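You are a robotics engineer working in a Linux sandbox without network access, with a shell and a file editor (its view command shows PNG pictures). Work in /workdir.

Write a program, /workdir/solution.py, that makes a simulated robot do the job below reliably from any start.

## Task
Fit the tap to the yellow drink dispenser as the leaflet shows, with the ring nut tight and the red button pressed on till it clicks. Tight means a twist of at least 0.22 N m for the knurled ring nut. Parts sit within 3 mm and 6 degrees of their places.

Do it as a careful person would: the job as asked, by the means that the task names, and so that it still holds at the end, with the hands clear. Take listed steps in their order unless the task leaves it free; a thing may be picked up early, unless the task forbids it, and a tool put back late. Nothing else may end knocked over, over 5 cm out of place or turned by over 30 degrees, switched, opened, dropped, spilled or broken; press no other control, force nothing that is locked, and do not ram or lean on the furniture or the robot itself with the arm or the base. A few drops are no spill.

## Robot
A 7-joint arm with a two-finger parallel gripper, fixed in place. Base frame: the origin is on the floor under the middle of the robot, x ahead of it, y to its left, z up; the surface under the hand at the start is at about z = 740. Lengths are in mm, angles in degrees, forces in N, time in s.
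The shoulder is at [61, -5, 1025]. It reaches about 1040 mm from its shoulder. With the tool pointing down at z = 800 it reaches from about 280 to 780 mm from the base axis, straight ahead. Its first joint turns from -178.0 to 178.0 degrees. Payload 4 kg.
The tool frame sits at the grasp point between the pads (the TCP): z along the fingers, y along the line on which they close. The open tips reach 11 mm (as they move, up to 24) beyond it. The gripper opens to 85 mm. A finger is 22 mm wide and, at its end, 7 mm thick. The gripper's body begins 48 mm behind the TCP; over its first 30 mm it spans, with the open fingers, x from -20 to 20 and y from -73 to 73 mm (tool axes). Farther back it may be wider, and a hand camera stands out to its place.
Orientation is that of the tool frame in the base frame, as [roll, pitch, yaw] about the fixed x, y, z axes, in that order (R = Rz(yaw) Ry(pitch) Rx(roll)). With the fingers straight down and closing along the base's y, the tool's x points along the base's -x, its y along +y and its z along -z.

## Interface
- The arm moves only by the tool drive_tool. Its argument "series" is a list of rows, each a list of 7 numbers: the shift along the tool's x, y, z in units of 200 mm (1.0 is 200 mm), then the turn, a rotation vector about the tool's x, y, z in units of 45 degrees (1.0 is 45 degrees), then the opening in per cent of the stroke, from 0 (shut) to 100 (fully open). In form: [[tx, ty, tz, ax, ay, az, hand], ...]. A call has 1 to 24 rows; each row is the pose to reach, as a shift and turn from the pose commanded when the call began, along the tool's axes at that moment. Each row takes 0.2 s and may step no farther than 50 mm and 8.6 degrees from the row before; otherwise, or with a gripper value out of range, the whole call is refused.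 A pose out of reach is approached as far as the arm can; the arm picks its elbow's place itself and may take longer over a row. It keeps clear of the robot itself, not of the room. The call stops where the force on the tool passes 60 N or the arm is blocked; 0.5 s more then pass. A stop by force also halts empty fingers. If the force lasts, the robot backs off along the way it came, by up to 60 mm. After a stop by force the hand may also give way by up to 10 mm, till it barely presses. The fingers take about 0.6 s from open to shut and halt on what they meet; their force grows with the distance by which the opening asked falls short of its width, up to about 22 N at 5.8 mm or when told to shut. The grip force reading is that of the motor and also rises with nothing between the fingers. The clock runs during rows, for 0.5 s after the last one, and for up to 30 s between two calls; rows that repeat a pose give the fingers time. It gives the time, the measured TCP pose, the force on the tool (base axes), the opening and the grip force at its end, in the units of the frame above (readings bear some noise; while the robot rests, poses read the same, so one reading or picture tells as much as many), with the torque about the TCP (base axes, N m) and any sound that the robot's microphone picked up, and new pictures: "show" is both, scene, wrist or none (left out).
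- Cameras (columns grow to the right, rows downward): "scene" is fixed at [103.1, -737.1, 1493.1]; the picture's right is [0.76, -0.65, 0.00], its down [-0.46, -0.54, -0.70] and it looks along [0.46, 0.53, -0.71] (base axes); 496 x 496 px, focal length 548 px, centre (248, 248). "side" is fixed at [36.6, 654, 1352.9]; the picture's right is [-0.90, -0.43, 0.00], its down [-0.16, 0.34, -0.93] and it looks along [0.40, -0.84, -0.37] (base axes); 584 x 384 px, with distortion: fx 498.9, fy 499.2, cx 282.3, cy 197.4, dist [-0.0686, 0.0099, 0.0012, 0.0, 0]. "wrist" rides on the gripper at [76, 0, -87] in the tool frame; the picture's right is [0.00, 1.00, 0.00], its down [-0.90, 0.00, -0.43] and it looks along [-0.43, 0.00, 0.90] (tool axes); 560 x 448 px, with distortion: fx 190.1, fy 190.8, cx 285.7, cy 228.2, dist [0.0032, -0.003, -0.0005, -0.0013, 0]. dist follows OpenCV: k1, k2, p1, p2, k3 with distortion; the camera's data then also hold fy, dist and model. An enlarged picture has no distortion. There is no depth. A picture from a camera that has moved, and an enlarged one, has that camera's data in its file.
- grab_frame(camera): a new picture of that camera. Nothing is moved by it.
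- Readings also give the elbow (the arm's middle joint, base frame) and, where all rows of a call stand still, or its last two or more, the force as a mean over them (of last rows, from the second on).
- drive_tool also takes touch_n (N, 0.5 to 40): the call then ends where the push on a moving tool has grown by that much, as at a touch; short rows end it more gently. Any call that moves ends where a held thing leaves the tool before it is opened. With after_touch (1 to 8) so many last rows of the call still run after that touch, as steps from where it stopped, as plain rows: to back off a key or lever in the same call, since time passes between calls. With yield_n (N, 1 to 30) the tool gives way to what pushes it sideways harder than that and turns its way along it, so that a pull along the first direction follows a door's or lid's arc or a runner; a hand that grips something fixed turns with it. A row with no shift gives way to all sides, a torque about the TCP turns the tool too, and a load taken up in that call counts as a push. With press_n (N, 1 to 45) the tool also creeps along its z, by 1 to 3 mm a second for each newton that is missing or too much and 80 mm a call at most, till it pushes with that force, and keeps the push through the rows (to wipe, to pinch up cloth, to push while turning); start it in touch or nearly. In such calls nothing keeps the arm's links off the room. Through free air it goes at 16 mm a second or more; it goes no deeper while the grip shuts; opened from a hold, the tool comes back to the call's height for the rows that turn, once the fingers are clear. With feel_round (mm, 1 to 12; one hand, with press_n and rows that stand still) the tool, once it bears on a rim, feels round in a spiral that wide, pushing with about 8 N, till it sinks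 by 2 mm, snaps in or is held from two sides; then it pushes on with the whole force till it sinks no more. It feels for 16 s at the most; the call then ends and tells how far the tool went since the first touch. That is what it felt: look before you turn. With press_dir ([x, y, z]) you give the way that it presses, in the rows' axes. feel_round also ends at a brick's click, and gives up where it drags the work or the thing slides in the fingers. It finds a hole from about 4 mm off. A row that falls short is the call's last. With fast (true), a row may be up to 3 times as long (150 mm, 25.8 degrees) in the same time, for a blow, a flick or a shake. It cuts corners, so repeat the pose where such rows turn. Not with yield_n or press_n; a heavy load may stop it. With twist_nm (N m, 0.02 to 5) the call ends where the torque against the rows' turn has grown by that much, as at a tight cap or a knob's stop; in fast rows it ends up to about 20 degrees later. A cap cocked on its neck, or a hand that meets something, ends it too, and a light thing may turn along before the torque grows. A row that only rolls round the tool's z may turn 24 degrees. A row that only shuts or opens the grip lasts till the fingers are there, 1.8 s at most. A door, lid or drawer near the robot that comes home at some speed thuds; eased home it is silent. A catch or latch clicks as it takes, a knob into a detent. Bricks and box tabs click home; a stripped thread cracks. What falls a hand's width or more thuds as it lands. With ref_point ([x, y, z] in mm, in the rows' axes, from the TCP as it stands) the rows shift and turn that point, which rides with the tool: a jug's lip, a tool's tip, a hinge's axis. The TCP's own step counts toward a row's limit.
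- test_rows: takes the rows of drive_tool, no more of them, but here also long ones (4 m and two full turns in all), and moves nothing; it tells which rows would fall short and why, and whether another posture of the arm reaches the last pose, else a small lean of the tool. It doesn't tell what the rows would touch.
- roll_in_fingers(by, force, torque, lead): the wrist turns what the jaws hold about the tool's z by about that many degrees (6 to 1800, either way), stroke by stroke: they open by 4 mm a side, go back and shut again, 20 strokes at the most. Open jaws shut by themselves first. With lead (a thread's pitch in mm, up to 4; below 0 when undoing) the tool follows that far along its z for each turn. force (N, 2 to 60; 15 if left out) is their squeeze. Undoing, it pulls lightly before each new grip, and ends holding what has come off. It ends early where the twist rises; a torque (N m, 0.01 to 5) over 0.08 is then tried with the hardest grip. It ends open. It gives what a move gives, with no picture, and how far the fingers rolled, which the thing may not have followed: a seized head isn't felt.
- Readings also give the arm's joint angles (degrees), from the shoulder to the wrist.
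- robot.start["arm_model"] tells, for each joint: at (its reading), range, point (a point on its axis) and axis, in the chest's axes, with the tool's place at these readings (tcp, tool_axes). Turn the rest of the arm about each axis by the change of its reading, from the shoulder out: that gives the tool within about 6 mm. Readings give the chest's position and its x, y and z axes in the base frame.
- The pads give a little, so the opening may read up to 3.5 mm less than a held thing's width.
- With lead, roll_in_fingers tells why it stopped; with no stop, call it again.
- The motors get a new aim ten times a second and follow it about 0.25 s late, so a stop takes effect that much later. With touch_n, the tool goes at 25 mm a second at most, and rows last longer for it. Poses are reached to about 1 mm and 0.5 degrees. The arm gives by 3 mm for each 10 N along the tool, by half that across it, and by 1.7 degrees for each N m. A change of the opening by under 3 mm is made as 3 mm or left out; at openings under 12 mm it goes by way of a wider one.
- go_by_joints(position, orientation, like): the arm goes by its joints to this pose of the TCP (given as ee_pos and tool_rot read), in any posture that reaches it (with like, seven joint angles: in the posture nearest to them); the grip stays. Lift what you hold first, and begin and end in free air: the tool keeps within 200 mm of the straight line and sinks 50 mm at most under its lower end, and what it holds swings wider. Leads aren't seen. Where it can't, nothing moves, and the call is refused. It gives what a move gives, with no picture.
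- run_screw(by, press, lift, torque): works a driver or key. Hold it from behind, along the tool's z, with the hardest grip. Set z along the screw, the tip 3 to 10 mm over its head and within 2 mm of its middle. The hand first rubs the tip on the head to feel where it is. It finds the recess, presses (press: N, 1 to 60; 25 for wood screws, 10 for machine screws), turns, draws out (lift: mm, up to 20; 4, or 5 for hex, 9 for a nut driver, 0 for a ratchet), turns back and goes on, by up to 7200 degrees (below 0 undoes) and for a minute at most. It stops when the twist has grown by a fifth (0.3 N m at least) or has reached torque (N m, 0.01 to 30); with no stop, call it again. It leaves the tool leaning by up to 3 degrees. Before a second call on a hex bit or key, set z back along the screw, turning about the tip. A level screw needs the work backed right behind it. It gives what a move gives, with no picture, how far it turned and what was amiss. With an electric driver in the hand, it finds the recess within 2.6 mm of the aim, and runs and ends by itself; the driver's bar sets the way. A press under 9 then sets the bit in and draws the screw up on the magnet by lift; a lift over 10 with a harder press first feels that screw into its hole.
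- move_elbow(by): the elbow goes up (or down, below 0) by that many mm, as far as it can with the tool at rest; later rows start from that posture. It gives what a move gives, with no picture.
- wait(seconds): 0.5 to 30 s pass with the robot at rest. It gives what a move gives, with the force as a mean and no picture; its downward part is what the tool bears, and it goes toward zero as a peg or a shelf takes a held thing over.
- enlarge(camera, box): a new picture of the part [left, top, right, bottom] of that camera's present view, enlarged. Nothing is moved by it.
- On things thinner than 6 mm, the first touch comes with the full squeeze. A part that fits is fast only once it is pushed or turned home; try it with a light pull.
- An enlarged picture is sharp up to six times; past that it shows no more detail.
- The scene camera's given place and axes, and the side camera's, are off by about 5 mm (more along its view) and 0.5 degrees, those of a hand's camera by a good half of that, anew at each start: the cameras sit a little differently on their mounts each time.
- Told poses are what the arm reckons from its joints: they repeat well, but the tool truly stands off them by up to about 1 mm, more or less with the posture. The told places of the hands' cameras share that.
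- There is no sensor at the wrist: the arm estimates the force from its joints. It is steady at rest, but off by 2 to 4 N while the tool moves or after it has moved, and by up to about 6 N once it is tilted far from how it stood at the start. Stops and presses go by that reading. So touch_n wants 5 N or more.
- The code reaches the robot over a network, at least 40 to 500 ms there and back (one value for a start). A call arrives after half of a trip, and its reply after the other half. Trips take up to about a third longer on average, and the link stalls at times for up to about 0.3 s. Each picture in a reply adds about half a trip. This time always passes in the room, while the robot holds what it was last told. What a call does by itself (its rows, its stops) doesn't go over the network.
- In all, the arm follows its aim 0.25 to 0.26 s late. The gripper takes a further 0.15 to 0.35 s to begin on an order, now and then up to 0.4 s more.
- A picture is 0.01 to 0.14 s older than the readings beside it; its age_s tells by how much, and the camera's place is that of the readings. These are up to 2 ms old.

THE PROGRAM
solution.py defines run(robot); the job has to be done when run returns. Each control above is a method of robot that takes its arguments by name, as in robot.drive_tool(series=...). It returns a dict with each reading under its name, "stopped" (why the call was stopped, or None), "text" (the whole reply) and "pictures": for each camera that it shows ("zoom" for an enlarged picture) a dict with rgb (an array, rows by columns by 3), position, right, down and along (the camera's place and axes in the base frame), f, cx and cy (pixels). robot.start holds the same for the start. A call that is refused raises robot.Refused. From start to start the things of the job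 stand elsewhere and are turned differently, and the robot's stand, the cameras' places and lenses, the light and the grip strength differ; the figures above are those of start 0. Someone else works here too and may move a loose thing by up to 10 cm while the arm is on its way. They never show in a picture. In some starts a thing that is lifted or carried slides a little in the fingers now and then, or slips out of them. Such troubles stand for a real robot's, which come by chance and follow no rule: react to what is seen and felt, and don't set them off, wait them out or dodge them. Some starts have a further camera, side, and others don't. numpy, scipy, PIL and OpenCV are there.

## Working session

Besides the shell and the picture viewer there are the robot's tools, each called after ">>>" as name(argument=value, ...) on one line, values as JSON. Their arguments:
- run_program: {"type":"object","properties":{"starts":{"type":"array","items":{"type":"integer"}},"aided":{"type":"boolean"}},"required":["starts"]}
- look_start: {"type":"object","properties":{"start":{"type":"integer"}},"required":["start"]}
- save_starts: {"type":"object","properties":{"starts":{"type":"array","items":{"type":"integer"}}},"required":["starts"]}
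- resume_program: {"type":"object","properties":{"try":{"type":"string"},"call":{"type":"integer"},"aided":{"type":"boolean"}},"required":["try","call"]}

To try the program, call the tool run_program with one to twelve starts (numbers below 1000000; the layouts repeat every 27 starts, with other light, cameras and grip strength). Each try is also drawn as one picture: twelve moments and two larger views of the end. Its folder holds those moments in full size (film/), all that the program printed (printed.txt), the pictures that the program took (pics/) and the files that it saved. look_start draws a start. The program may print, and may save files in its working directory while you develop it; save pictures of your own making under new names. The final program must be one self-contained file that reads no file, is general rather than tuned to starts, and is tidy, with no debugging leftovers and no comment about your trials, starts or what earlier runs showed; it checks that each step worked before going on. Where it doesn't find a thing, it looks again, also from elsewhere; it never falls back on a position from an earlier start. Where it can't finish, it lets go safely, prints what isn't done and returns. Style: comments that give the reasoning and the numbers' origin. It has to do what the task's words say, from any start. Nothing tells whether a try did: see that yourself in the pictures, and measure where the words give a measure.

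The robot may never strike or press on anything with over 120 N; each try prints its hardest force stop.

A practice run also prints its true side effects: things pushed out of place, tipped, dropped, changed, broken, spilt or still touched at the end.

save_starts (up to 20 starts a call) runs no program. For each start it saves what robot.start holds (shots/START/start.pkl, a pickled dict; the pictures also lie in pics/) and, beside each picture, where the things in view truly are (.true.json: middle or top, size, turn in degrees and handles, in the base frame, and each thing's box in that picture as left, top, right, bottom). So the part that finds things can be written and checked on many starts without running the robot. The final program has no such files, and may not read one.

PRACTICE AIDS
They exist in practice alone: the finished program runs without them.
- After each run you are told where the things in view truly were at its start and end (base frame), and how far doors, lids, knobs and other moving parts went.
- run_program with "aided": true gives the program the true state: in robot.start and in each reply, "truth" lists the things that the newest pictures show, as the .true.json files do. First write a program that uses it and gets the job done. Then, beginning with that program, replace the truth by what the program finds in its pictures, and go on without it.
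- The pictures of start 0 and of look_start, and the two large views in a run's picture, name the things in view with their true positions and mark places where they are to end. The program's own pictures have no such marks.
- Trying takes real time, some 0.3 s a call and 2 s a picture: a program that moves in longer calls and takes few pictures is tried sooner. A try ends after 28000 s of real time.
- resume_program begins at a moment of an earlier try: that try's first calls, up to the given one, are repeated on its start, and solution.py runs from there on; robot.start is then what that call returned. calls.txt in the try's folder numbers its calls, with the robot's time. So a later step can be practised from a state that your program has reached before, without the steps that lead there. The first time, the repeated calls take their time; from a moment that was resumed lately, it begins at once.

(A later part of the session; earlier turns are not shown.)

```bash
cd /workdir && cat src/60_job.py
```

```text
# ---------------------------------------------------------------------------------------------------- the job

class Job:
    HOVER = 55  # the fingertips stay this far over their goal for the last look; the stem stands 48 high at most
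    PUSH = 45  # a part that is in a tight spot is pushed this far, which makes room for a finger and to spare
    LEAN = 56  # the hand leans this far at most; its body then passes 20 mm over the table

    def __init__(self, robot):
        self.arm = Arm(robot)
        self.bench = Bench(self.arm)
        self.part = PARTS[0]  # the part whose turn it is
        self.held = None  # its pose in the tool frame, while it is in the fingers
        self.sightings = 0  # how many measurements that pose rests on
        self.last = None  # where it was last known to be
        self.grasps = []  # the grasps that have been tried on it
        self.pushes = []  # the tool's poses at the start of the strokes that were to get it out of a tight spot
        self.misses = 0  # how often in a row it could not be taken
        self.lost = False  # whether a whole search for it has been in vain
        self.torques = [0.05] * 3  # the readings while the nut runs free; their offset is about this at most
        self.screwed = 0  # how far the nut has been turned
        self.vacated = []  # places where parts stood, and where one can be stood again

    def get_ready(self):
        for _ in range(5):
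            self.bench.find_dispenser()
            if self.bench.touch_stub() and self.bench.calibrate():
                return self.bench.survey()
        raise Trouble('the stub cannot be measured')

    def rise(self, height=None):
        arm = self.arm
        height = height or self.bench.safe
        for _ in range(3):  # a part that drops out halts the move
            if arm.aim[0][2] > height - 1 or arm.shift(Z * (height - arm.aim[0][2])):
                break

    def lower(self, goal, short):
        """Go down gently till something bears the part. True if that is less than short over the goal."""
        for force in (7, 10, 10):  # a ring that rubs on the thread stops the hand early, and so may a false reading
            self.arm.feel(raised(goal, -1.5), force)
            if self.arm.pose[0][2] < goal[0][2] + short:
                return True
            if not self.holds():
                break
        return False

    # Choosing how to hold a part

    def pads_on(self, pose, axes):
        """The pose of a tool with these axes that gets most of its pads on the part, or None if that is too little."""
        part, up = self.part, pose[1][:, 2]
        facing = -axes[:, 2] @ up
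        height = np.mean(part.band) + facing * np.ptp(part.band) / 2
        point = pose[0] + up * height  # on the part's axis; it has to come well between the pads
        across = np.arange(-9, 9.1, 0.5)  # its distances from the middle of the pads, which are 22 mm wide

        def room(normal, clear):
            """How far the fingertips may pass that point before a corner is lower than it by clear."""
            return (clear - 11 * abs(axes[:, 0] @ normal) - across * (axes[:, 0] @ normal)) / -(axes[:, 2] @ normal)

        # They stay 1.2 mm over what the part rests on, and over what will be under it on the dispenser.
        depth = np.minimum(12, room(Z, point[2] - part.foot(pose) - 1.2 - (part.width / 2 + 13.5) * abs(axes[2, 1])))
        if facing > 0.9:
            depth = np.minimum(depth, room(up, height - part.hold))
        merit = 1 / (1 / np.maximum(depth, 0.01) + 1 / (11 - np.abs(across)))
        k = np.argmax(merit)
        return (point - axes @ (across[k], 0, tip(part.width) - depth[k]), axes) if merit[k] > 1.4 else None

    def gap(self, pose, opening, points, floor):
        """How far the hand stays from these points, and its body, by 8 mm more, from the height floor."""
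        body = np.vstack([corners(box) for box in hand_boxes(opening)[4:]])
        return min(box_gap(pose, hand_boxes(opening), points), placed(pose, body)[:, 2].min() - floor - 8)

    def neighbours(self, pose, board=()):
        """Points on what the hand may meet round a part at this pose."""
        points = np.vstack([self.bench.obstacles(but=self.part), *board])
        near = np.linalg.norm((points - pose[0])[:, :2], axis=1) < 330  # the leaning wrist reaches this far
        return points[near & (points[:, 2] > self.part.foot(pose) + 2)]

    def ranked_grasps(self, pose, points, pitches, present=None):
        """Grasps across the part's axis, pitched about the line on which the fingers close; the best comes first."""
        arm, part, options = self.arm, self.part, []

        def like(grasp, other, degrees):
            return np.linalg.norm(other[0] - grasp[0]) < 20 and np.linalg.norm(turn_from(other[1], grasp[1])) < degrees

        for spin in np.arange(0, 360, 7.5):
            # The spout is taken across its nozzle; beyond 24 degrees from that a pad would meet it.
            askew = abs(wrap(2 * spin)) / 2 if part is SPOUT_PART else 0
            for pitch in pitches if askew < 24 else ():
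                axes = pose[1] @ pointing_down(spin) @ turn(Y * pitch)
                lean, roll = between(axes[:, 2], -Z), abs(between(axes[:, 1], Z) - 90)
                grasp = self.pads_on(pose, axes) if lean <= self.LEAN and roll < 25 else None
                if not grasp or not arm.comes_down_to(grasp, self.bench.safe):
                    continue
                gap = self.gap(grasp, part.width + 12, points, part.foot(pose))
                # Costs are in degrees of lean, now or when the part is upright.
                cost = max(lean, min(abs(pitch), 60)) + roll + askew / 4 - 3 * min(gap, 10)
                # The leaflet stands beyond the parts, so the camera is best kept to one side.
                cost += abs(abs(arm.polar(grasp)[3]) - 90) / 30
                # The present grasp is kept if it is nearly as good, and one that came to nothing is avoided.
                cost += 15 * sum(like(grasp, other, 20) for other in self.grasps)
                cost -= 6 * bool(present and like(grasp, present, 4.5))
                if gap > 0.5:
                    options.append((cost, grasp))
        return [grasp for _, grasp in sorted(options, key=lambda option: option[0])]

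    def choose_grasp(self, pose, board=(), present=None):
        """The grasp that keeps best clear of the neighbours, or None. If the part can't be fitted from any, it is
        one from which it can be stood up, or else laid down where there is more room."""
        points = self.neighbours(pose, board)
        for grasp in self.ranked_grasps(pose, points, range(-25, 26, 5), present):
            # With a margin, since it will sit a little differently in the fingers.
            if all(self.placement(joined(inverse(grasp), (pose[0], pose[1] @ turn(Z * off)))) for off in (-5, 5)):
                return grasp
        grasps = self.ranked_grasps(pose, points, range(-180, 180, 5), present)
        for tilt in self.rests():
            for grasp in grasps:
                if self.parkings(joined(inverse(grasp), pose), tilt):
                    return grasp
        return None

    def rests(self):
        """The tilts at which the part can be set down, the most useful first."""
        return (0, 180, 90) if self.part.reversible else (0, 90, 180)

    def parkings(self, held, tilt):
        """The tool's poses that set the part, held in this way, on a free place at this tilt; the best comes first."""
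        arm, part, options = self.arm, self.part, []
        pitch = heading([-held[1][2, 2], held[1][0, 2]])
        lean = min(wrap(pitch + tilt), wrap(pitch - tilt), key=abs)
        for place in self.vacated if abs(lean) <= self.LEAN + 5 else ():
            points = self.neighbours((place, np.eye(3)))
            radius = np.abs(part.shape.points[:, :2]).max()
            room = np.linalg.norm((points - place)[:, :2], axis=1).min(initial=99) - radius
            for twist in range(-150, 151, 15):
                axes = pointing_down(heading(place - arm.shoulder) + twist) @ turn(Y * lean)
                pose = joined((np.zeros(3), axes), held)
                tips = corners(hand_boxes(part.width)[0]) @ axes[2]  # they may come down before the part does
                goal = place - np.array([*part.middle(pose)[:2], min(part.foot(pose), tips.min())]), axes
                if arm.comes_down_to(goal, self.bench.safe):
                    gap = min(room, self.gap(goal, part.width + 12, points, place[2]))
                    # Round the base the hand has most freedom to lean, for this move and for the next.
                    if gap > 2:
                        options.append((min(gap, 20) - abs(abs(twist) - 90) / 6 - arm.polar(goal)[1] / 20, goal))
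        return [goal for _, goal in sorted(options, key=lambda option: -option[0])]

    def choose_parking(self, held):
        """The tool's pose that sets the part down, or None. On its side it is laid so that it can be stood up next."""
        def can_stand_up(pose):
            # Of that quarter turn only 35 degrees can be a lean to the camera's side, or it would meet the table.
            return any(self.parkings(joined(inverse(grasp), pose), 0)
                       for grasp in self.ranked_grasps(pose, self.neighbours(pose), (-55, -35, 35, 55)))

        for tilt in self.rests():
            goals = self.parkings(held, tilt)
            if goals:
                return next((goal for goal in goals if tilt != 90 or can_stand_up(joined(goal, held))), goals[0])
        return None

    def ways_out(self, pose, points):
        """Each (merit, direction) in which a part can be pushed; the one that leaves it most room comes first."""
        bench, part, middle, ways = self.bench, self.part, self.part.middle(pose), []
        # The dispenser's middle is away from its edges, and so are the places where parts stood from the table's.
        havens = [placed(bench.stub, -85 * X)] if bench.on_deck(middle) else self.vacated
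        for angle in range(0, 360, 15):
            frame = middle, turn(Z * angle)
            skin = placed(inverse(frame), placed(pose, part.shape.points))
            box = np.array([skin.min(0), skin.max(0)])
            if box_gap(frame, [(box[0] * [0, 1, 1], box[1] + X * self.PUSH)], points) > -2:  # it may only brush things
                astray = min(np.linalg.norm((middle + level(angle) * self.PUSH - place)[:2]) for place in havens)
                merit = min(box_gap(frame, [box + X * self.PUSH], points), 25) - astray / 8
                # A spout on edge can't be taken across its nozzle. Pushed along its axis it tips over.
                ways.append((merit + 100 * (part is SPOUT_PART) * abs(level(angle) @ pose[1][:, 2]), level(angle)))
        return sorted(ways, key=lambda way: -way[0])

    def choose_push(self, pose, board=()):
        """The two ends of a stroke in which the shut fingertips take the part into the open, or None.

        On its top they would only slide, so they dip into its hole or behind it, by 4.5 mm."""
        arm, part, best = self.arm, self.part, (-np.inf, None)
        points, floor, skin = self.neighbours(pose, board), part.foot(pose), placed(pose, part.shape.points)
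        aim = np.array([*part.middle(pose)[:2], skin[:, 2].max() - 4.5])
        fingers, skin = hand_boxes(0)[:4], skin[skin[:, 2] > aim[2] - 2]
        close = points[np.linalg.norm(points - aim, axis=1) < 70]
        leans = sorted(product(range(-52, 53, 13), range(-52, 27, 13)), key=np.linalg.norm)  # sideways and backward
        for (merit, way), (aside, back), side in product(self.ways_out(pose, points), leans, (0, 90, 180, 270)):
            merit -= np.hypot(aside, back) / 6
            if np.hypot(aside, back) > self.LEAN or merit + 8 < best[0]:
                continue
            axes = turn(np.cross(way, Z) * back) @ turn(way * aside) @ pointing_down(heading(way) + side)
            place = aim - axes @ (*np.clip(-10 * axes[2, :2], -1, 1) * (11, 7.5), tip(0))  # their lowest edge aims
            ahead = next((d for d in range(6, -45, -2) if box_gap((place + way * d, axes), fingers, skin) > 0.5), -45)
            ahead -= 2 * (ahead < -10)  # behind it there is room for a margin, and a round part may slip aside
            stroke = [(place + way * (ahead + d), axes) for d in np.linspace(0, self.PUSH + 4, 4)]
            if box_gap(stroke[0], fingers, close) < 0 or not arm.comes_down_to(stroke[0], self.bench.safe):
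                continue
            gap = 8
            for stage in stroke:
                gap = min(gap, self.gap(stage, 0, points, floor)) if gap > 0 else gap
            # A stroke from where an earlier one began is made differently, since that one came to nothing.
            repeats = sum(1 + (np.linalg.norm(turn_from(other, axes)) < 25)
                          for at, other in self.pushes if np.linalg.norm(at - stroke[0][0]) < 20)
            merit += gap + min(ahead, 0) / 5 - 6 * repeats
            if gap > 0 and merit > best[0] and arm.suits(stroke[-1]):
                best = merit, (stroke[0], stroke[-1])
        return best[1]

    def placement(self, held, near=None):
        """The tool's pose that seats the part, held in this way, or None. Its twist is nearest to near, or else
        such that the part hangs over the dispenser while the hand stands off, and has not far to fall."""
        arm, part, (top, axes) = self.arm, self.part, self.bench.stub
        if between(held[1][:, 2], -Z) > 30:
            return None
        near = wrap(heading(axes[:, 0]) - heading(top - arm.shoulder)) if near is None else near
        ribs = np.vstack([placed((top, axes), box_skin(box)) for box in RIBS])
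        # Only the spout has a way round.
        poses = [joined((top + Z * part.seat, turn(Z * spin) @ axes), inverse(held))
                 for spin in ([0] if part is SPOUT_PART else range(0, 360, 10))]
        for pose in sorted(poses, key=lambda p: abs(arm.polar(p)[3] - near)):
            if (arm.suits(pose) and arm.suits(raised(pose, part.entry - part.seat + 5))
                    and box_gap(pose, hand_boxes(part.width + 8), ribs) > 1):
                return pose
        return None

    # Taking a part and setting it down

    def hover(self, goal, opening):
        """Bring the hand over a pose. False if it meets something."""
        arm, safe = self.arm, self.bench.safe
        goal = raised(goal, self.HOVER)
        arm.opening = opening
        if np.linalg.norm(goal[0] - arm.aim[0]) > 12 or np.linalg.norm(turn_from(goal[1], arm.aim[1])) > 8:
            if not arm.travel(raised(goal, max(safe - goal[0][2], 0)), safe):
                return False
        return not arm.feel(goal, force=9, step=8) or not arm.feel(goal, force=9, step=4)

    def pick(self):
        """Find the loose part and take it. False if that has to be tried again."""
        bench, part = self.bench, self.part
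        if not bench.search(part, self.last):
< truncated lines 242-305 >
...ers(hand_boxes(part.width)[0]))[:, 2].min()
        arm.settle(raised(grasp, placed(pose, part.shape.points)[:, 2].max() - tips + 2))
        for _ in range(2):
            if not arm.feel(grasp) or arm.pose[0][2] < grasp[0][2] + 2:
                break
        else:
            return False
        for _ in range(6):  # rubber that gives can make the fingers halt early
            arm.grip(part.squeeze)
            if not arm.reply['stopped']:
                break
        if not self.gripping() or abs(arm.width - part.width) > 5:
            arm.grip(part.width + 12)
            return False
        self.held = joined(inverse(arm.pose), pose)
        self.held[0][1] -= part.middle(self.held)[1]  # the fingers centre it
        self.misses = 0
        self.sightings = 3  # the known height of what it stood on makes this worth several pictures
        self.bench.loose.pop(part, None)
        arm.shift(Z * 18, step=8)  # straight out of the holder, if it stands in that
        self.rise(arm.aim[0][2] + 35)
        return self.inspect()

    def gripping(self):
        """Empty fingers either shut fully or, if asked for the seal's opening, press on nothing."""
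        return self.arm.width > 4 and self.arm.grip_force > 0.8

    def holds(self):
        """Whether the part is still in the fingers. They are given time to shut if it has just left them."""
        if self.held:
            self.arm.grip(self.part.squeeze)
            if not self.gripping():
                self.held, self.last = None, self.arm.pose[0]
                self.bench.upset.add(self.part)
        return bool(self.held)

    def inspect(self):
        """Measure how the part sits in the fingers. False if it isn't to be seen there."""
        arm, part = self.arm, self.part
        if not self.gripping():
            return False
        view = arm.look(placed(joined(arm.pose, self.held), part.shape.middle), 110 if part is SPOUT_PART else 90)
        place, axes = known = joined(arm.pose, self.held)
        across = arm.pose[1][:, 1]
        # Rubber is flattened between the pads, which themselves give by 1.1 mm.
        squash = np.eye(3) - np.outer(across, across) * max(1 - (arm.width + 1.1) / part.width, 0) * (part.squeeze > 0)
        # The pads let it slide along them and pitch between them; a spout can also roll like a wheel.
        turns = [across * 4] + [axes[:, 2] * 2] * (part is SPOUT_PART)
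        gripped, found = Z * np.mean(part.band), []
        for pitches, within in (((0, 7, -7), 8), ((0, 15, -15, 30, -30), 15)):
            for pitch in pitches if best_of(found)[0] < 0.6 else ():
                pitched = squash @ turn(across * pitch) @ axes
                near = placed(known, gripped) - pitched @ gripped
                for _, start in sweep(view, part.core, pitched, near[2], near, within):
                    start = self.bench.aim_nozzle(view, start) if part is SPOUT_PART else start
                    score, pose = fit([view], part.shape, start, free_shifts(view, start[0]), turns)
                    # Other circles, its own or the stub's, fit fairly well too, so a large change has to fit better.
                    shift = np.linalg.norm(placed(pose, gripped) - placed(known, gripped))
                    found.append((score - 0.008 * shift - 0.004 * between(pose[1][:, 2], axes[:, 2]), pose))
        score, pose = best_of(found)
        if score < 0.36:
            return False
        pose = pose[0], np.linalg.solve(squash, pose[1])
        # One picture gives the distance only to 1 or 2 mm and the pitch to 2 degrees. So long as the part
        # shows no sign of having slid, these are averaged with what was known.
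        before, now = part.middle(known), part.middle(pose)
        ray, turned = unit(now - view.eye), turn_from(axes, pose[1])
        slid = np.linalg.norm(np.cross(now - before, ray)) > 1.2 or np.linalg.norm(turned) > 4
        self.sightings = 1 if slid else self.sightings + 1
        axes = turn(turned / self.sightings) @ axes
        middle = now - ray * ((now - before) @ ray) * (1 - 1 / self.sightings)
        self.held = joined(inverse(arm.pose), (middle - axes @ part.core.middle, axes))
        return True

    def let_go(self):
        """Open the fingers and draw them up, off the part."""
        self.arm.grip(self.part.width + 8)
        self.held, self.last = None, self.arm.pose[0]
        self.arm.shift(Z * 40, step=12)

    def set_down(self):
        """Put the held part on a free place, upright if the hand can lean that far, to take it better."""
        arm, bench, part = self.arm, self.bench, self.part
        goal = self.choose_parking(self.held) or self.grasps[-1]  # if no place is free, back where it was taken
        arm.travel(raised(goal, bench.safe - goal[0][2]), bench.safe)
        if not self.holds():
            return
        arm.feel(raised(goal, 8), force=9, step=8)
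        if self.holds():
            self.lower(goal, 2)
        if self.holds():
            bench.loose[part] = joined(arm.pose, self.held)
            bench.upset.add(part)
            self.let_go()

    # Fitting a part

    def place(self):
        """Bring the held part down on the stub till it rests. False if it is lost or won't go on."""
        arm, bench, part = self.arm, self.bench, self.part
        lift, twist = part.entry - part.seat + 6, None

        def goal():
            return self.inspect() and self.placement(self.held, twist)

        seat = self.placement(self.held)
        for _ in range(4):
            if not seat:
                break
            twist = arm.polar(seat)[3]
            # Stand off, so that the part doesn't hide the stub. It is carried no higher than needed.
            aside = seat[0] + Z * (lift + 6) - 62 * unit(seat[1][:, 0] * [1, 1, 0]), seat[1]
            arrived = arm.travel(aside, aside[0][2] + 4)
            seat = goal()
            if not seat or not arrived:
                continue
            view = arm.look(bench.stub[0] - Z * 20, 130, [placed(joined(arm.pose, self.held), part.shape.points)])
            if not bench.measure_stub(view):
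                self.rise()
                bench.find_dispenser()
                seat = self.placement(self.held)
                continue
            seat = self.placement(self.held, twist)
            if seat:
                arm.settle(raised(seat, lift))
                seat = goal()
            if seat:
                arm.settle(raised(seat, lift - 3))
                arm.clicked = False
                # The nut stops where its thread begins, 4 mm up, and the button 1 mm up.
                rests = self.lower(seat, 6.5 if part is NUT_PART else 3)
                if not self.holds():
                    break
                if rests:
                    return True
                arm.move(raised(seat, lift), step=10)
                seat = self.placement(self.held)
        return False

    def on_stub(self):
        """The part's pose if it is on the stub, home or not, or else None.

        It has play there, which one view would take for height, so there is one from above and one aslant."""
        arm, bench, part = self.arm, self.bench, self.part
        twist = np.clip(arm.polar(arm.aim)[3], -140, 140)
        for twist in (twist, twist - np.copysign(100, twist)):
            over = bench.stub[0] + Z * 55, pointing_down(heading(bench.stub[0] - arm.shoulder) + twist)
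            arm.travel(over, over[0][2])
            arm.grip(70)
            views = [arm.look(bench.stub[0] - Z * 20, 130)]
            arm.shift(-70 * arm.aim[1][:, 0])
            views.append(arm.look(bench.stub[0] - Z * 20, 130))
            bench.fitted[part] = part.seat
            seen = bench.measure_stub(views[1])
            del bench.fitted[part]
            if not (seen or bench.measure_stub(views[1])):
                bench.find_dispenser()
                continue
            pose = bench.on_stub(views, part)
            if pose:
                return pose
        return None

    def within(self, pose, height):
        """Whether a part on the stub is less than this over its seat, and, if it is the spout, between the ribs."""
        return (bool(pose) and pose[0][2] < self.bench.top + self.part.seat + height
                and between(pose[1][:, 0], self.bench.stub[1][:, 0]) < 12)

    def tighten(self):
        """Screw the nut down. True once it has taken well over 0.22 N m."""
        arm, bench = self.arm, self.bench
        azimuth = heading(bench.stub[0] - arm.shoulder)
        wound = pointing_down(azimuth + 145)
        arm.opening = 48
        arm.travel((bench.stub[0] + Z * 35, wound), bench.top + 50)
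        # The fingertips go to the nut's lower half, 8 mm over the spout's nozzle.
        if arm.feel((bench.stub[0] + Z * 3.5, wound), force=9):
            return False
        for _ in range(7):  # it runs free for about three turns, and a stroke is 290 degrees
            if not arm.move((bench.stub[0] + Z * 3.5, wound)):
                return False
            if not bench.measure_stub(arm.look(bench.stub[0] - Z * 20, 130), within=4):
                return False
            arm.settle((bench.stub[0] + Z * 3.5, wound))
            arm.grip(0)
            if abs(arm.width - 35) > 3:
                arm.grip(48)
                return False
            if self.stroke(azimuth):
                return True
        return False

    def stroke(self, azimuth):
        """Turn the gripped nut as far as the wrist goes, and let go. True if it became tight on the way."""
        arm = self.arm
        # The dispenser turns along on the table at 0.25 N m; pressed down by 10 N it bears about 0.4.
        pressed = self.bench.stub[0] - Z * 2.5
        arm.move((pressed, pointing_down(azimuth + 145)))
        # The torque shows in its reading and in the hand's lag, 1.7 degrees for each N m. Each scatters by
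        # 0.08 N m and has an offset that drifts, so their mean is compared with what it was lately.
        rises, twist, tight = [0], 145, False
        while twist > -145 and not tight:
            # From free to tight takes about 20 degrees, and what is turned beyond that turns the dispenser. So the
            # steps get shorter near the end of the thread's three turns, and short at any sign of a rise.
            rising = len(rises) == 1 or rises[-1] > 0.12 or sum(rises[-4:]) / 4 > 0.09
            step = 4 if rising else 16 if self.screwed < 1000 else 8
            twist, self.screwed = twist - step, self.screwed + step
            axes = pointing_down(azimuth + twist)
            if not arm.move((pressed, axes)):
                break
            torque = (arm.reply['ft_torque'][2] + turn_from(axes, arm.pose[1])[2] / 1.7) / 2
            rises.append(torque - np.median(self.torques[-24:]))
            if not rising or self.screwed < 1000:
                self.torques.append(torque)
            # A weak grip climbs over the knurls, which are 30 degrees apart. The torque then peaks at 0.3 or more,
            # and the nut keeps that peak, while the mean stays lower.
            tight = any(sum(rises[-steps:]) / steps > least for steps, least in ((3, 0.3), (6, 0.23), (10, 0.16)))
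        if tight:  # one more short step, as a margin for the scatter
            arm.move((pressed, pointing_down(azimuth + twist - 4)))
        arm.move((pressed + Z * 5, arm.pose[1]))
        arm.grip(48)
        return tight

    def press_button(self):
        """Press on the button with the shut fingertips, harder each time, till it has clicked."""
        arm, bench = self.arm, self.bench
        top = bench.stub[0] + Z * (BUTTON_PART.seat + 23 + tip(0))
        over = top + Z * 8, arm.aim[1]
        arm.move(raised(over, 14))
        arm.grip(0)
        for force in (15, 22, 32):
            arm.settle(over)
            arm.feel(raised(over, -12 - force), force=force, step=1.5)  # the arm gives 0.8 mm for each newton
            arm.move(over, step=10)
            if arm.clicked:
                break
        return arm.clicked

    def drive_home(self):
        """Tighten the nut or press the button that rests on the stub. True if that worked and it is at its seat."""
        self.bench.fitted[self.part] = self.part.seat + 2
        done = self.tighten() if self.part is NUT_PART else self.press_button()
        del self.bench.fitted[self.part]
        return done and self.within(self.on_stub(), 3)

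    def retake(self, pose):
        """Take a part that sits wrongly on the stub off it again."""
        grasp = self.choose_grasp(pose)
        return bool(grasp) and self.hover(grasp, self.part.width + 12) and self.take(pose, grasp)

    def fit_part(self, part):
        """Whatever befalls the part, look where it is and take the next step from there."""
        bench = self.bench
        self.part, self.grasps, self.pushes, self.misses, self.lost = part, [], [], 0, False
        self.arm.clicked, bench.leads = False, []
        self.last = self.vacated[-1] if self.vacated else bench.stub[0] + Z * FLOOR
        drives = 0
        for _ in range(24):  # turning a part over takes three or four of these steps
            near = part not in bench.loose and np.linalg.norm(self.last - bench.stub[0]) < 150
            pose = self.on_stub() if near else None
            # The nut looks the same either way up, but upside down it slides past the thread instead of resting on it.
            if part is NUT_PART and not drives and self.within(pose, 2):
                pose = part.turned_over(pose)
            if part in (NUT_PART, BUTTON_PART) and self.within(pose, 7):
                home, drives = self.drive_home(), drives + 1
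            else:
                home = self.within(pose, 5)  # heights are measured to 2 mm; a part that is caught is 9 or more too high
                if not home and (self.retake(pose) if pose else self.pick()) and self.place():
                    self.let_go()
                elif self.holds():
                    self.set_down()
            if home:
                bench.fitted[part] = part.seat
                return
            if drives == 3:
                break
        raise Trouble(f'the {part.name} will not go on')

    def withdraw(self):
        """Leave nothing in the fingers, and take the hand clear."""
        try:
            if self.holds():
                self.set_down()
        finally:
            self.rise(self.bench.safe + 40)


def run(robot):
    job = Job(robot)
    try:
        job.get_ready()
        for part in PARTS:
            job.fit_part(part)
        print('The tap is fitted.')
    except Exception as trouble:  # whatever went wrong, the hand still has to let go safely
        left = ', '.join(part.name for part in PARTS if part not in job.bench.fitted)
        print(f'Not finished: {trouble}. Still to be fitted: {left}.')
    try:
        job.withdraw()
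    except (Trouble, robot.Refused) as trouble:
        print(f'The hand could not be cleared: {trouble}.')
```

```bash
cd /workdir && sed -n 238,310p src/60_job.py; ls src
```

```text
    def pick(self):
        """Find the loose part and take it. False if that has to be tried again."""
        bench, part = self.bench, self.part
        if not bench.search(part, self.last):
            if self.lost:
                raise Trouble(f'the {part.name} is not to be seen')
            self.lost, self.last = True, bench.stub[0]  # it may have been overlooked on the stub
            return False
        pose = bench.loose[part]
        self.last, self.misses = part.middle(pose), self.misses + 1
        if not self.vacated or part not in bench.upset:
            self.vacated.append(np.array([*self.last[:2], part.foot(pose)]))
        grasp, board = self.choose_grasp(pose) if self.misses < 4 else None, []
        for _ in range(3):
            if not grasp:
                return self.push(pose)
            if not self.hover(grasp, part.width + 12):
                self.grasps.append(grasp)
                self.rise()
                bench.find_dispenser()
                return False
            # Things may have been moved while the hand was on its way: look round, then closely at the part.
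            around = bench.look_down(self.last, 260)
            bench.take_stock(around, self.last, but=part)
            pose = bench.follow(bench.look_down(placed(pose, part.shape.middle), 100), part)
            if not pose:
                del bench.loose[part]
                self.grasps.append(grasp)
                if self.misses > 2:
                    bench.leads.append(self.last)
                    self.misses = 0
                return False
            bench.loose[part], before = pose, grasp
            board.append(bench.board_points(around, self.last))  # the hand hides some of it from each view
            grasp = self.choose_grasp(pose, board, before) or self.choose_grasp(pose, present=before)
            if grasp and np.linalg.norm(turn_from(before[1], grasp[1])) < 8:
                return self.take(pose, grasp)
            self.grasps.append(before)
        return False

    def push(self, pose):
        """Push a part that the fingers can't get round to where there is more room. It has to be found again then."""
        arm, bench, part = self.arm, self.bench, self.part
        view = bench.look_over(self.last, span=260)
        bench.take_stock(view, self.last, but=part)
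        ends = self.choose_push(pose, [bench.board_points(view, self.last)]) or self.choose_push(pose)
        if not ends:
            raise Trouble(f'the hand cannot get at the {part.name}')
        start, end = ends
        self.pushes.append(start)
        if self.hover(start, 0):
            # If they come to rest on its rim, they are eased off it, so as not to pin it to the table.
            rest = arm.feel(start) * (arm.pose[0][2] - start[0][2] + 0.5)
            if rest < 4:
                arm.move(raised(start, rest))
                arm.feel(raised(end, rest), force=12)
                self.last = self.last + (arm.pose[0] - start[0]) * [1, 1, 0]
                arm.shift(-3 * unit(end[0] - start[0]))
            arm.shift(Z * 15, step=8)
        self.misses = 0
        del bench.loose[part]
        return False

    def take(self, pose, grasp):
        """Go down from over a grasp, grip the part and lift it. False if it isn't properly in the fingers then."""
        arm, part = self.arm, self.part
        self.grasps.append(grasp)
        tips = placed(grasp, corners(hand_boxes(part.width)[0]))[:, 2].min()
        arm.settle(raised(grasp, placed(pose, part.shape.points)[:, 2].max() - tips + 2))
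        for _ in range(2):
            if not arm.feel(grasp) or arm.pose[0][2] < grasp[0][2] + 2:
                break
        else:
10_head.py
20_shapes.py
30_view.py
40_arm.py
50_bench.py
60_job.py
```

```bash
cd /workdir && awk '/^class Arm/,/^class Bench/' solution.py | head -260
```

```text
class Arm:
    """The arm with its hand and hand camera."""
    CAMERA = np.array([76.0, 0, -87])  # the camera's told place in the tool frame
    UPPER, FORE, WRIST = 420.8, 314.5, 309.5  # from shoulder to elbow, to wrist, to TCP, by the arm's model
    REACH = 724  # the wrist gets 735 from the shoulder; the rest keeps the elbow bent
    BEND = 112  # the wrist bends by 117 at most
    TWIST = 158  # the last joint ends at 175, and close to that the tool drifts off its line

    def __init__(self, robot):
        self.robot, start = robot, robot.start
        self.shoulder = np.array(start['chest position']) + np.array(start['arm_model']['point'][0]) * [1, 1, 0]
        self.drift = np.zeros(3)  # the camera's told place is steadier than the TCP's, so it corrects that
        self.mount = np.zeros(6)
        self.opening, self.clicked = 85, False
        self.read(start)
        self.aim = self.pose
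        self.lens = View(start['pictures']['wrist'])
        self.camera_axes = self.pose[1].T @ self.lens.axes

    def read(self, reply):
        self.reply = reply
        self.pose = (np.array(reply['ee_pos']) + self.drift,
                     Rotation.from_euler('xyz', reply['tool_rot'], degrees=True).as_matrix())
        self.width, self.grip_force = reply['gripper_width'], reply['grasp_force']
        self.clicked |= any(line.startswith('heard') and ('snap' in line or 'click' in line)
                            for line in reply['text'].splitlines())

    def polar(self, pose):
        """A pose as the arm meets it: azimuth, radius, height, the last joint's twist, and two angles of lean."""
        away = pose[0] - self.shoulder
        axes = turn(-Z * heading(away)) @ pose[1]
        lean = swing(-Z, axes[:, 2])
        return np.array([heading(away), np.hypot(*away[:2]), pose[0][2], heading(turn(-lean) @ axes[:, 0]), *lean[:2]])

    def posture(self, pose):
        """For this pose, with the elbow up: the wrist's place from the shoulder, and the forearm's direction."""
        wrist = pose[0] - self.WRIST * pose[1][:, 2] - self.shoulder
        distance = np.linalg.norm(wrist)
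        dip = np.arccos(np.clip((distance ** 2 + self.FORE ** 2 - self.UPPER ** 2) / (2 * distance * self.FORE), -1, 1))
        return wrist, turn(unit(np.cross(Z, wrist)) * np.degrees(dip)) @ wrist

    def reaches(self, pose):
        wrist, forearm = self.posture(pose)
        return np.linalg.norm(wrist) <= self.REACH and between(forearm, pose[1][:, 2]) <= self.BEND

    def suits(self, pose):
        """Whether the arm can take this pose with its elbow up and every joint short of its end."""
        (x, _, z), (wrist, forearm) = pose[1].T, self.posture(pose)
        hinge = unit(np.cross(forearm, z))
        last = heading([x @ np.cross(z, hinge), x @ hinge])
        # The elbow is folded fully at 243, and the wrist has to bend downward, or the forearm would flip over.
        return (np.linalg.norm(wrist) > 270 and self.reaches(pose) and hinge @ unit(np.cross(Z, wrist)) > 0.1
                and max(abs(last), abs(self.polar(pose)[3])) <= self.TWIST)

    def comes_down_to(self, pose, height):
        """Whether the arm can come straight down to this pose from this height."""
        over = self.from_polar(*self.polar(raised(pose, height - pose[0][2])))
        return self.suits(pose) and self.reaches(raised(pose, 20)) and self.suits(over)

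    def from_polar(self, azimuth, radius, z, twist, sideways=0, inward=0):
        """The pose with these figures. If it is out of reach the fingers lean outward, which draws the wrist in."""
        place = self.shoulder * [1, 1, 0] + radius * level(azimuth) + Z * z
        for extra in np.arange(0, 40, 0.5):
            pose = place, turn(Z * azimuth) @ turn([sideways, inward - extra, 0]) @ pointing_down(twist)
            if self.reaches(pose):
                break
        return pose

    def leg(self, start, goal, step):
        """Poses from start to goal, round the base and never through the last joint's end."""
        a, b = self.polar(start), self.polar(goal)
        count = 1
        while count < 300:
            path = [start] + [self.from_polar(*(a + (b - a) * k / count)) for k in range(1, count + 1)]
            # A row may turn by 8.6 degrees at most.
            excess = max(max(np.linalg.norm(q[0] - p[0]) / step, np.linalg.norm(turn_from(p[1], q[1])) / 8.3)
                         for p, q in zip(path, path[1:]))
            if excess <= 1:
                return path[1:]
            count = int(np.ceil(count * excess))
        raise Trouble('a place is out of reach')

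    def move(self, *goals, step=45, **options):
        """Go through these poses. False if something stopped the tool on the way."""
        path = [self.aim]
        for goal in goals:
            path += self.leg(path[-1], goal, step)
        path = path[1:] + path[-1:]  # a last row at rest lets the arm catch up
        for first in range(0, len(path), 20):  # 20 rows stay under half a turn
            poses = path[first:first + 20]
            place, axes = self.aim
            rows = [[*(p - place) @ axes / 200, *turn_from(axes, a) @ axes / 45, self.opening / 0.85] for p, a in poses]
            self.read(self.robot.drive_tool(series=np.array(rows).tolist(), **options))
            if self.reply['stopped'] or 'out of reach' in self.reply['text']:
                self.aim = self.pose
                return False
            self.aim = poses[-1]
        return True

    def shift(self, vector, **options):
        return self.move((self.aim[0] + vector, self.aim[1]), **options)

    def settle(self, goal):
        """The joints stick by about half a millimetre, so go on until the readings agree."""
        for _ in range(4):
            if not self.move(goal):
                break
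            # What the robot aims at isn't told, so part of each miss is put down to that.
            miss, tilt = self.pose[0] - goal[0], turn_from(goal[1], self.pose[1])
            self.aim = goal[0] + 0.5 * miss, turn(0.5 * tilt) @ goal[1]
            if np.linalg.norm(miss[:2]) < 0.4 and abs(miss[2]) < 0.8:
                break

    def feel(self, goal, force=6, step=3):
        """Go gently toward a pose. True if the tool met something on the way."""
        return not self.move(goal, step=step, touch_n=force)

    def travel(self, goal, height):
        """Up to this height, across, and down to the goal. False if something stopped the tool."""
        ends = [(np.array([*p[:2], max(p[2], height)]), axes) for p, axes in (self.aim, goal)]
        return self.move(*ends, goal)

    def grip(self, opening):
        self.opening = opening
        self.read(self.robot.drive_tool(series=[[0, 0, 0, 0, 0, 0, opening / 0.85]] * 2))

    def unfold(self, goal):
        """Go to a pose with the elbow up and the forearm untwisted, so that the last joint reads the twist."""
        self.shift(Z * max(0, goal[0][2] - self.aim[0][2]))
        azimuth, _, _, twist = self.polar(goal)[:4]
        try:
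            self.read(self.robot.go_by_joints(
                position=goal[0].tolist(), like=[azimuth, 15, 0, 80, 0, 85, twist],
                orientation=Rotation.from_matrix(goal[1]).as_euler('xyz', degrees=True).tolist()))
            self.aim = self.pose
        except self.robot.Refused:
            self.move(goal)

    def look(self, point, span, blockers=()):
        """An enlarged view round a point, span mm wide there. Things behind the blockers are left out."""
        place, axes = self.pose
        lens = self.lens
        lens.eye, lens.axes = place + axes @ self.CAMERA, axes @ self.camera_axes
        half = np.clip(span * lens.scale(point) / lens.size[0], 1 / 6, 1) * lens.size / 2
        middle = np.clip(lens.project(point), half, lens.size - half)
        box = np.round(np.r_[middle - half, middle + half]).astype(int).tolist()
        picture = self.robot.enlarge(camera='wrist', box=box)['pictures']['zoom']
        change = picture['position'] - lens.eye
        self.drift = self.drift + change
        self.pose, self.aim = (place + change, axes), (self.aim[0] + change, self.aim[1])
        fingers = [placed(self.pose, corners(box)) for box in hand_boxes(self.width)[:5]]
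        return View(picture, self.mount, fingers + list(blockers))

    def above(self, point, z, twist=0, back=40):
        """A pose at the height z for a look at this point, which then lies back mm from the TCP toward the camera."""
        axes = pointing_down(heading(point - self.shoulder) + twist)
        azimuth, radius, _, twist = self.polar((point - back * axes[:, 0], axes))[:4]
        # Nearer than 300 the arm meets itself; farther than 640 the hand would come over the leaflet.
        return self.from_polar(azimuth, np.clip(radius, 300, 640), z, twist)


# ---------------------------------------------------------------------------------------------------- the bench

def yellowness(view):
    """About 0.42 on the dispenser's band, under 0.3 on wood and near 0.1 on white."""
    r, g, b = np.moveaxis(cv2.GaussianBlur(view.rgb, (0, 0), 1.2), 2, 0)
    return (g - b) / (r + 15) * (r > g)


def yellow_middle(view, z):
    """The middle of the yellow band, taken to be at the height z, or None."""
    yellow = yellowness(view)
    points = view.at_height(np.argwhere(yellow > max(0.3, 0.75 * np.percentile(yellow, 99.7)))[:, ::-1], z)
    if len(points) < 100:
        return None
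    # The leaflet's drawings are yellow too, but small.
    middle = np.median(points, axis=0)
    points = points[np.linalg.norm(points - middle, axis=1) < 140]
    return points.mean(0) if len(points) > 1500 * view.scale(middle) ** 2 else None


def band_side(view, top):
    """How much yellower the band is than the white round a stub at top, and the stub's pose that shows it."""
    band = np.array([(x, y, DECK) for x in range(BAND[0] + 5, BAND[1], 4) for y in (-52, -46, -40, 40, 46, 52)])
    white = np.array([(x, y, DECK) for x in range(BAND[1] + 2, 44, 4) for y in range(-52, 53, 8)])
    yellow = yellowness(view)
    poses = [(top, turn(Z * yaw)) for yaw in range(0, 360, 2)]
    return best_of([(view.sample(yellow, placed(p, band)).mean() - view.sample(yellow, placed(p, white)).mean(), p)
                    for p in poses])


class Bench:
```

```bash
cd /workdir && awk '/^class Bench/,/^class Job/' solution.py | grep -n "def \|safe" | head -80; awk '/    def obstacles/,/^$/' solution.py
```

```text
4:    def __init__(self, arm):
15:    def safe(self):
21:    def tap_solids(self):
24:    def tap_points(self):
27:    def find_dispenser(self):
50:    def measure_stub(self, view, within=6):
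68:    def on_stub(self, views, part):
82:    def sight(self, view):
91:    def touch_stub(self):
110:    def calibrate(self):
122:        def misses(unknowns):
151:    def obstacles(self, but):
156:    def board_points(self, view, point):
164:    def on_deck(self, point):
167:    def levels(self, point):
171:    def look_down(self, point, span):
178:    def tint(self, view, part, pose):
191:    def aim_nozzle(self, view, pose):
195:        def blueness(points):
199:        def match(turned):
207:    def aim_dome(self, views, pose):
218:    def candidates(self, view, part, tilt, near, within, but):
240:    def rest(self, views, part, pose, z):
247:    def prop(self, views, part, pose):
256:    def spot(self, views, part, point, within=np.inf, but=(), least=None):
275:    def follow(self, view, part):
285:    def take_stock(self, view, point, but=None):
296:    def look_over(self, point, aside=0, span=340):
303:        arm.travel(arm.above(point, self.safe + 12, np.clip(away, -110, 110) + aside, back=-70), self.safe)
306:    def spots(self):
313:    def survey(self):
321:    def confirm(self, part, pose):
337:    def search(self, part, near):
    def obstacles(self, but):
        """Points on all that is known to stand on the table, but one part."""
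        loose = [placed(pose, part.shape.points[::4]) for part, pose in self.loose.items() if part is not but]
        return np.vstack([placed(self.stub, box_skin(box)) for box in DISPENSER] + [self.tap_points()[::4]] + loose)
```

```bash
cd /workdir && awk '/^class Bench/,/^class Job/' solution.py | sed -n '1,30p;148,170p;294,380p'; sed -n 1,60p src/10_head.py; grep -n "DISPENSER\|FLOOR\|DECK =" -A3 src/20_shapes.py | head -60; awk '/^def hand_boxes/,/^$/' solution.py; awk '/^def box_gap/,/^$/' solution.py
```

```text
class Bench:
    """What is known of the table: the dispenser, the parts on it, and the loose things."""

    def __init__(self, arm):
        self.arm = arm
        self.top = 740 - FLOOR  # the stub's height; a guess until it has been touched
        self.stub = None  # the pose of its top, with x toward the ribs
        self.fitted = {}  # the height, from that top, of each part that is on
        self.loose = {}  # the pose of each loose thing
        self.upset = set()  # the parts that need not stand upright any more
        self.leads = []  # places where the part that is wanted only seemed to be
        self.white = np.ones(3)  # what the hand camera makes of white

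    @property
    def safe(self):
        """A height at which the hand passes over the tap with the stem, the longest part, hanging from it."""
        return self.top + 88

    # The dispenser

    def tap_solids(self):
        return [*STUB.solids, *(s.moved(height) for part, height in self.fitted.items() for s in part.shape.solids)]

    def tap_points(self):
        return placed(self.stub, Shape(*self.tap_solids()).points)

    def find_dispenser(self):
        """Find the yellow band, first with the scene camera and else from above, then the stub next to it."""
        arm = self.arm
        seen = yellow_middle(View(arm.robot.grab_frame(camera='scene')['pictures']['scene']), self.top - 80)

    # The loose things

    def obstacles(self, but):
        """Points on all that is known to stand on the table, but one part."""
        loose = [placed(pose, part.shape.points[::4]) for part, pose in self.loose.items() if part is not but]
        return np.vstack([placed(self.stub, box_skin(box)) for box in DISPENSER] + [self.tap_points()[::4]] + loose)

    def board_points(self, view, point):
        """Points on the wooden board near this point. The wooden floor beyond the table's edge counts too."""
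        grid = np.array([(point[0] + x, point[1] + y, self.top + FLOOR + BOARD)
                         for x in range(-72, 73, 3) for y in range(-72, 73, 3)])
        grid = grid[view.sees(grid)]
        r, g, b = (view.sample(cv2.blur(view.rgb, (5, 5)), grid) / self.white).T
        return grid[(r > 1.3 * b) & (r < 1.6 * g)]

    def on_deck(self, point):
        return point[2] > self.top + DECK - 30

    def levels(self, point):
        """The heights of what a part near this point may rest on: the dispenser, or the table and the board."""
        return self.top + np.array([DECK] if self.on_deck(point) else [FLOOR, FLOOR + BOARD])

                self.loose[part] = pose

    def look_over(self, point, aside=0, span=340):
        """A view round this point. It is aslant, since from straight above the lamp glares on the parts and the stem
        is a mere disc, and it is from the side away from what would hide things, or aside from that."""
        arm = self.arm
        hider = self.stub[0] if self.on_deck(point) else placed(self.stub, -85 * X)
        away = wrap(heading(point - hider) - heading(point - arm.shoulder))
        arm.opening = 85
        arm.travel(arm.above(point, self.safe + 12, np.clip(away, -110, 110) + aside, back=-70), self.safe)
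        return self.look_down(point, span)

    def spots(self):
        """Points whose views together cover the table within reach."""
        arm = self.arm
        azimuth = heading(self.stub[0] - arm.shoulder)
        return [arm.shoulder * [1, 1, 0] + radius * level(azimuth + np.degrees(along / radius)) + Z * (self.top + FLOOR)
                for radius in (450, 680) for along in range(-570, 571, 190)]

    def survey(self):
        """Look over the table, outward from what has been found, until every part has been seen."""
        spots = self.spots()
        while spots and any(part not in self.loose for part in PARTS):
            middle = np.mean([self.stub[0]] + [pose[0] for pose in self.loose.values()], axis=0)
            spot = spots.pop(np.argmin([np.linalg.norm(spot - middle) for spot in spots]))
            self.take_stock(self.look_over(spot), spot)

    def confirm(self, part, pose):
        """Measure a part that seems to be at this pose from two sides, and note it. False if it isn't there.

        A drawing on the leaflet, or a chance likeness, doesn't fit both views at once."""
        point = part.middle(pose)
        views = [self.look_over(point, aside, 150) for aside in range(-45, 46, 45 if part in self.upset else 90)]
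        found = self.spot([v for v in views if v.sees(placed(pose, part.core.points)).mean() > 0.5], part, point, 25)
        if found:
            # The nut looks the same either way up, so which way it lies is kept from what was known.
            inverted = part is NUT_PART and between(found[1][:, 2], pose[1][:, 2]) > 120
            # Whatever else was noted in this very place was a mistake.
            self.loose = {other: at for other, at in self.loose.items()
                          if np.linalg.norm(other.middle(at) - part.middle(found)) > 15}
            self.loose[part] = part.turned_over(found) if inverted else found
        return bool(found)

    def search(self, part, near):
        """Make sure of a part's place. If it isn't where it was, look for it outward from there or from this point.

        False if it is nowhere to be seen."""
        known = self.loose.pop(part, None)
        if known and self.confirm(part, known):
            return True
        near = part.middle(known) if known else near
        self.upset.add(part)
        deck = placed(self.stub, np.array([(-30, -30, DECK), (-30, 30, DECK)]))  # the tap hides a strip from each side
        below = np.array([*near[:2], self.top + FLOOR])
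        spots = sorted([*deck, below, *self.spots()], key=lambda spot: np.linalg.norm(spot - near))
        for aside in (0, 40):
            for spot in spots:
                view = self.look_over(spot, aside)
                for _ in range(3):
                    pose = self.spot([view], part, spot, but=self.leads, least=0.42)  # even a faint lead is tried
                    if not pose:
                        break
                    if self.confirm(part, pose):
                        return True
                    self.leads.append(part.middle(pose))
            self.leads = []
        return False


# ---------------------------------------------------------------------------------------------------- the job

class Job:
"""Fit the tap to the drink dispenser, in the leaflet's order: seal, spout, ring nut, stem, button.

Every part is a turned shape of known size, so it is found and measured by matching its outline to the edges
in enlarged pictures of the hand camera: on the table, again in the fingers, and once more on the dispenser.
Lengths are in mm, angles in degrees, and a pose is a pair (place, 3x3 axes).
"""
from dataclasses import dataclass
from itertools import islice, product

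import cv2
import numpy as np
from scipy.ndimage import map_coordinates, maximum_filter
from scipy.optimize import least_squares, minimize
from scipy.spatial.transform import Rotation

X, Y, Z = np.eye(3)


class Trouble(Exception):
    """A step cannot be finished."""


def unit(v):
    return v / np.linalg.norm(v, axis=-1, keepdims=True)


def turn(vector):
    """The rotation by a rotation vector in degrees."""
    return Rotation.from_rotvec(vector, degrees=True).as_matrix()


def turn_from(a, b):
    """The rotation vector that takes the axes a to the axes b."""
    return Rotation.from_matrix(b @ a.T).as_rotvec(degrees=True)


def placed(pose, points):
    """Points given in a frame that stands at this pose."""
    return points @ pose[1].T + pose[0]


def joined(frame, pose):
    """A pose given in a frame, as seen from outside that frame."""
    return placed(frame, pose[0]), frame[1] @ pose[1]


def inverse(pose):
    return -pose[0] @ pose[1], pose[1].T


def raised(pose, height):
    return pose[0] + Z * height, pose[1]


def wrap(angle):
    return (angle + 180) % 360 - 180


def heading(v):
    return np.degrees(np.arctan2(v[1], v[0]))
128:DECK, FLOOR = -56, -200  # its upper face, and the table
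129-BAND = (-145, -32)  # the yellow band's ends
130-RIBS = np.array([[(23, 8, DECK), (35, 14, -32)], [(23, -14, DECK), (35, -8, -32)]])
131:DISPENSER = np.array([[(-172, -62, FLOOR), (50, 62, DECK)],  # the body is two boxes, for its rounded edges
132:                      [(-172, -72, FLOOR + 10), (52, 72, DECK - 10)],
133:                      [(-224, -58, FLOOR), (-172, 58, DECK - 22)], *RIBS])  # cap and handle
134-BOARD = 8  # the parts board's thickness
135-
136-
def hand_boxes(opening):
    """The hand as boxes [low corner, high corner] in the tool frame: pads, links and palm, then wrist, plug,
    camera and its housing. What isn't told was measured in pictures of the scene camera."""
    y, z = opening / 2, tip(opening)
    finger = np.array([[(-11, y, z - 38), (11, y + 7.5, z)], [(-15, y, -50), (15, y + 32, z - 36)]])
    body = [[(-20, -73, -90), (20, 73, -48)], [(-41, -41, -320), (41, 41, -68)], [(-59, -19, -117), (-41, 19, -70)],
            [(41, -28, -125), (104, 28, -66)], [(41, -45, -170), (104, 45, -125)]]
    return np.concatenate([finger, np.sort(finger * [1, -1, 1], axis=1), body])

def box_gap(pose, boxes, points):
    """How far boxes that stand at this pose stay from these points; below 0 if they would meet them."""
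    local = (points - pose[0]) @ pose[1]
    gaps = np.array([np.maximum(low - local, local - high) for low, high in boxes])
    return (np.linalg.norm(np.maximum(gaps, 0), axis=2) + np.minimum(gaps.max(2), 0)).min(initial=100)
```

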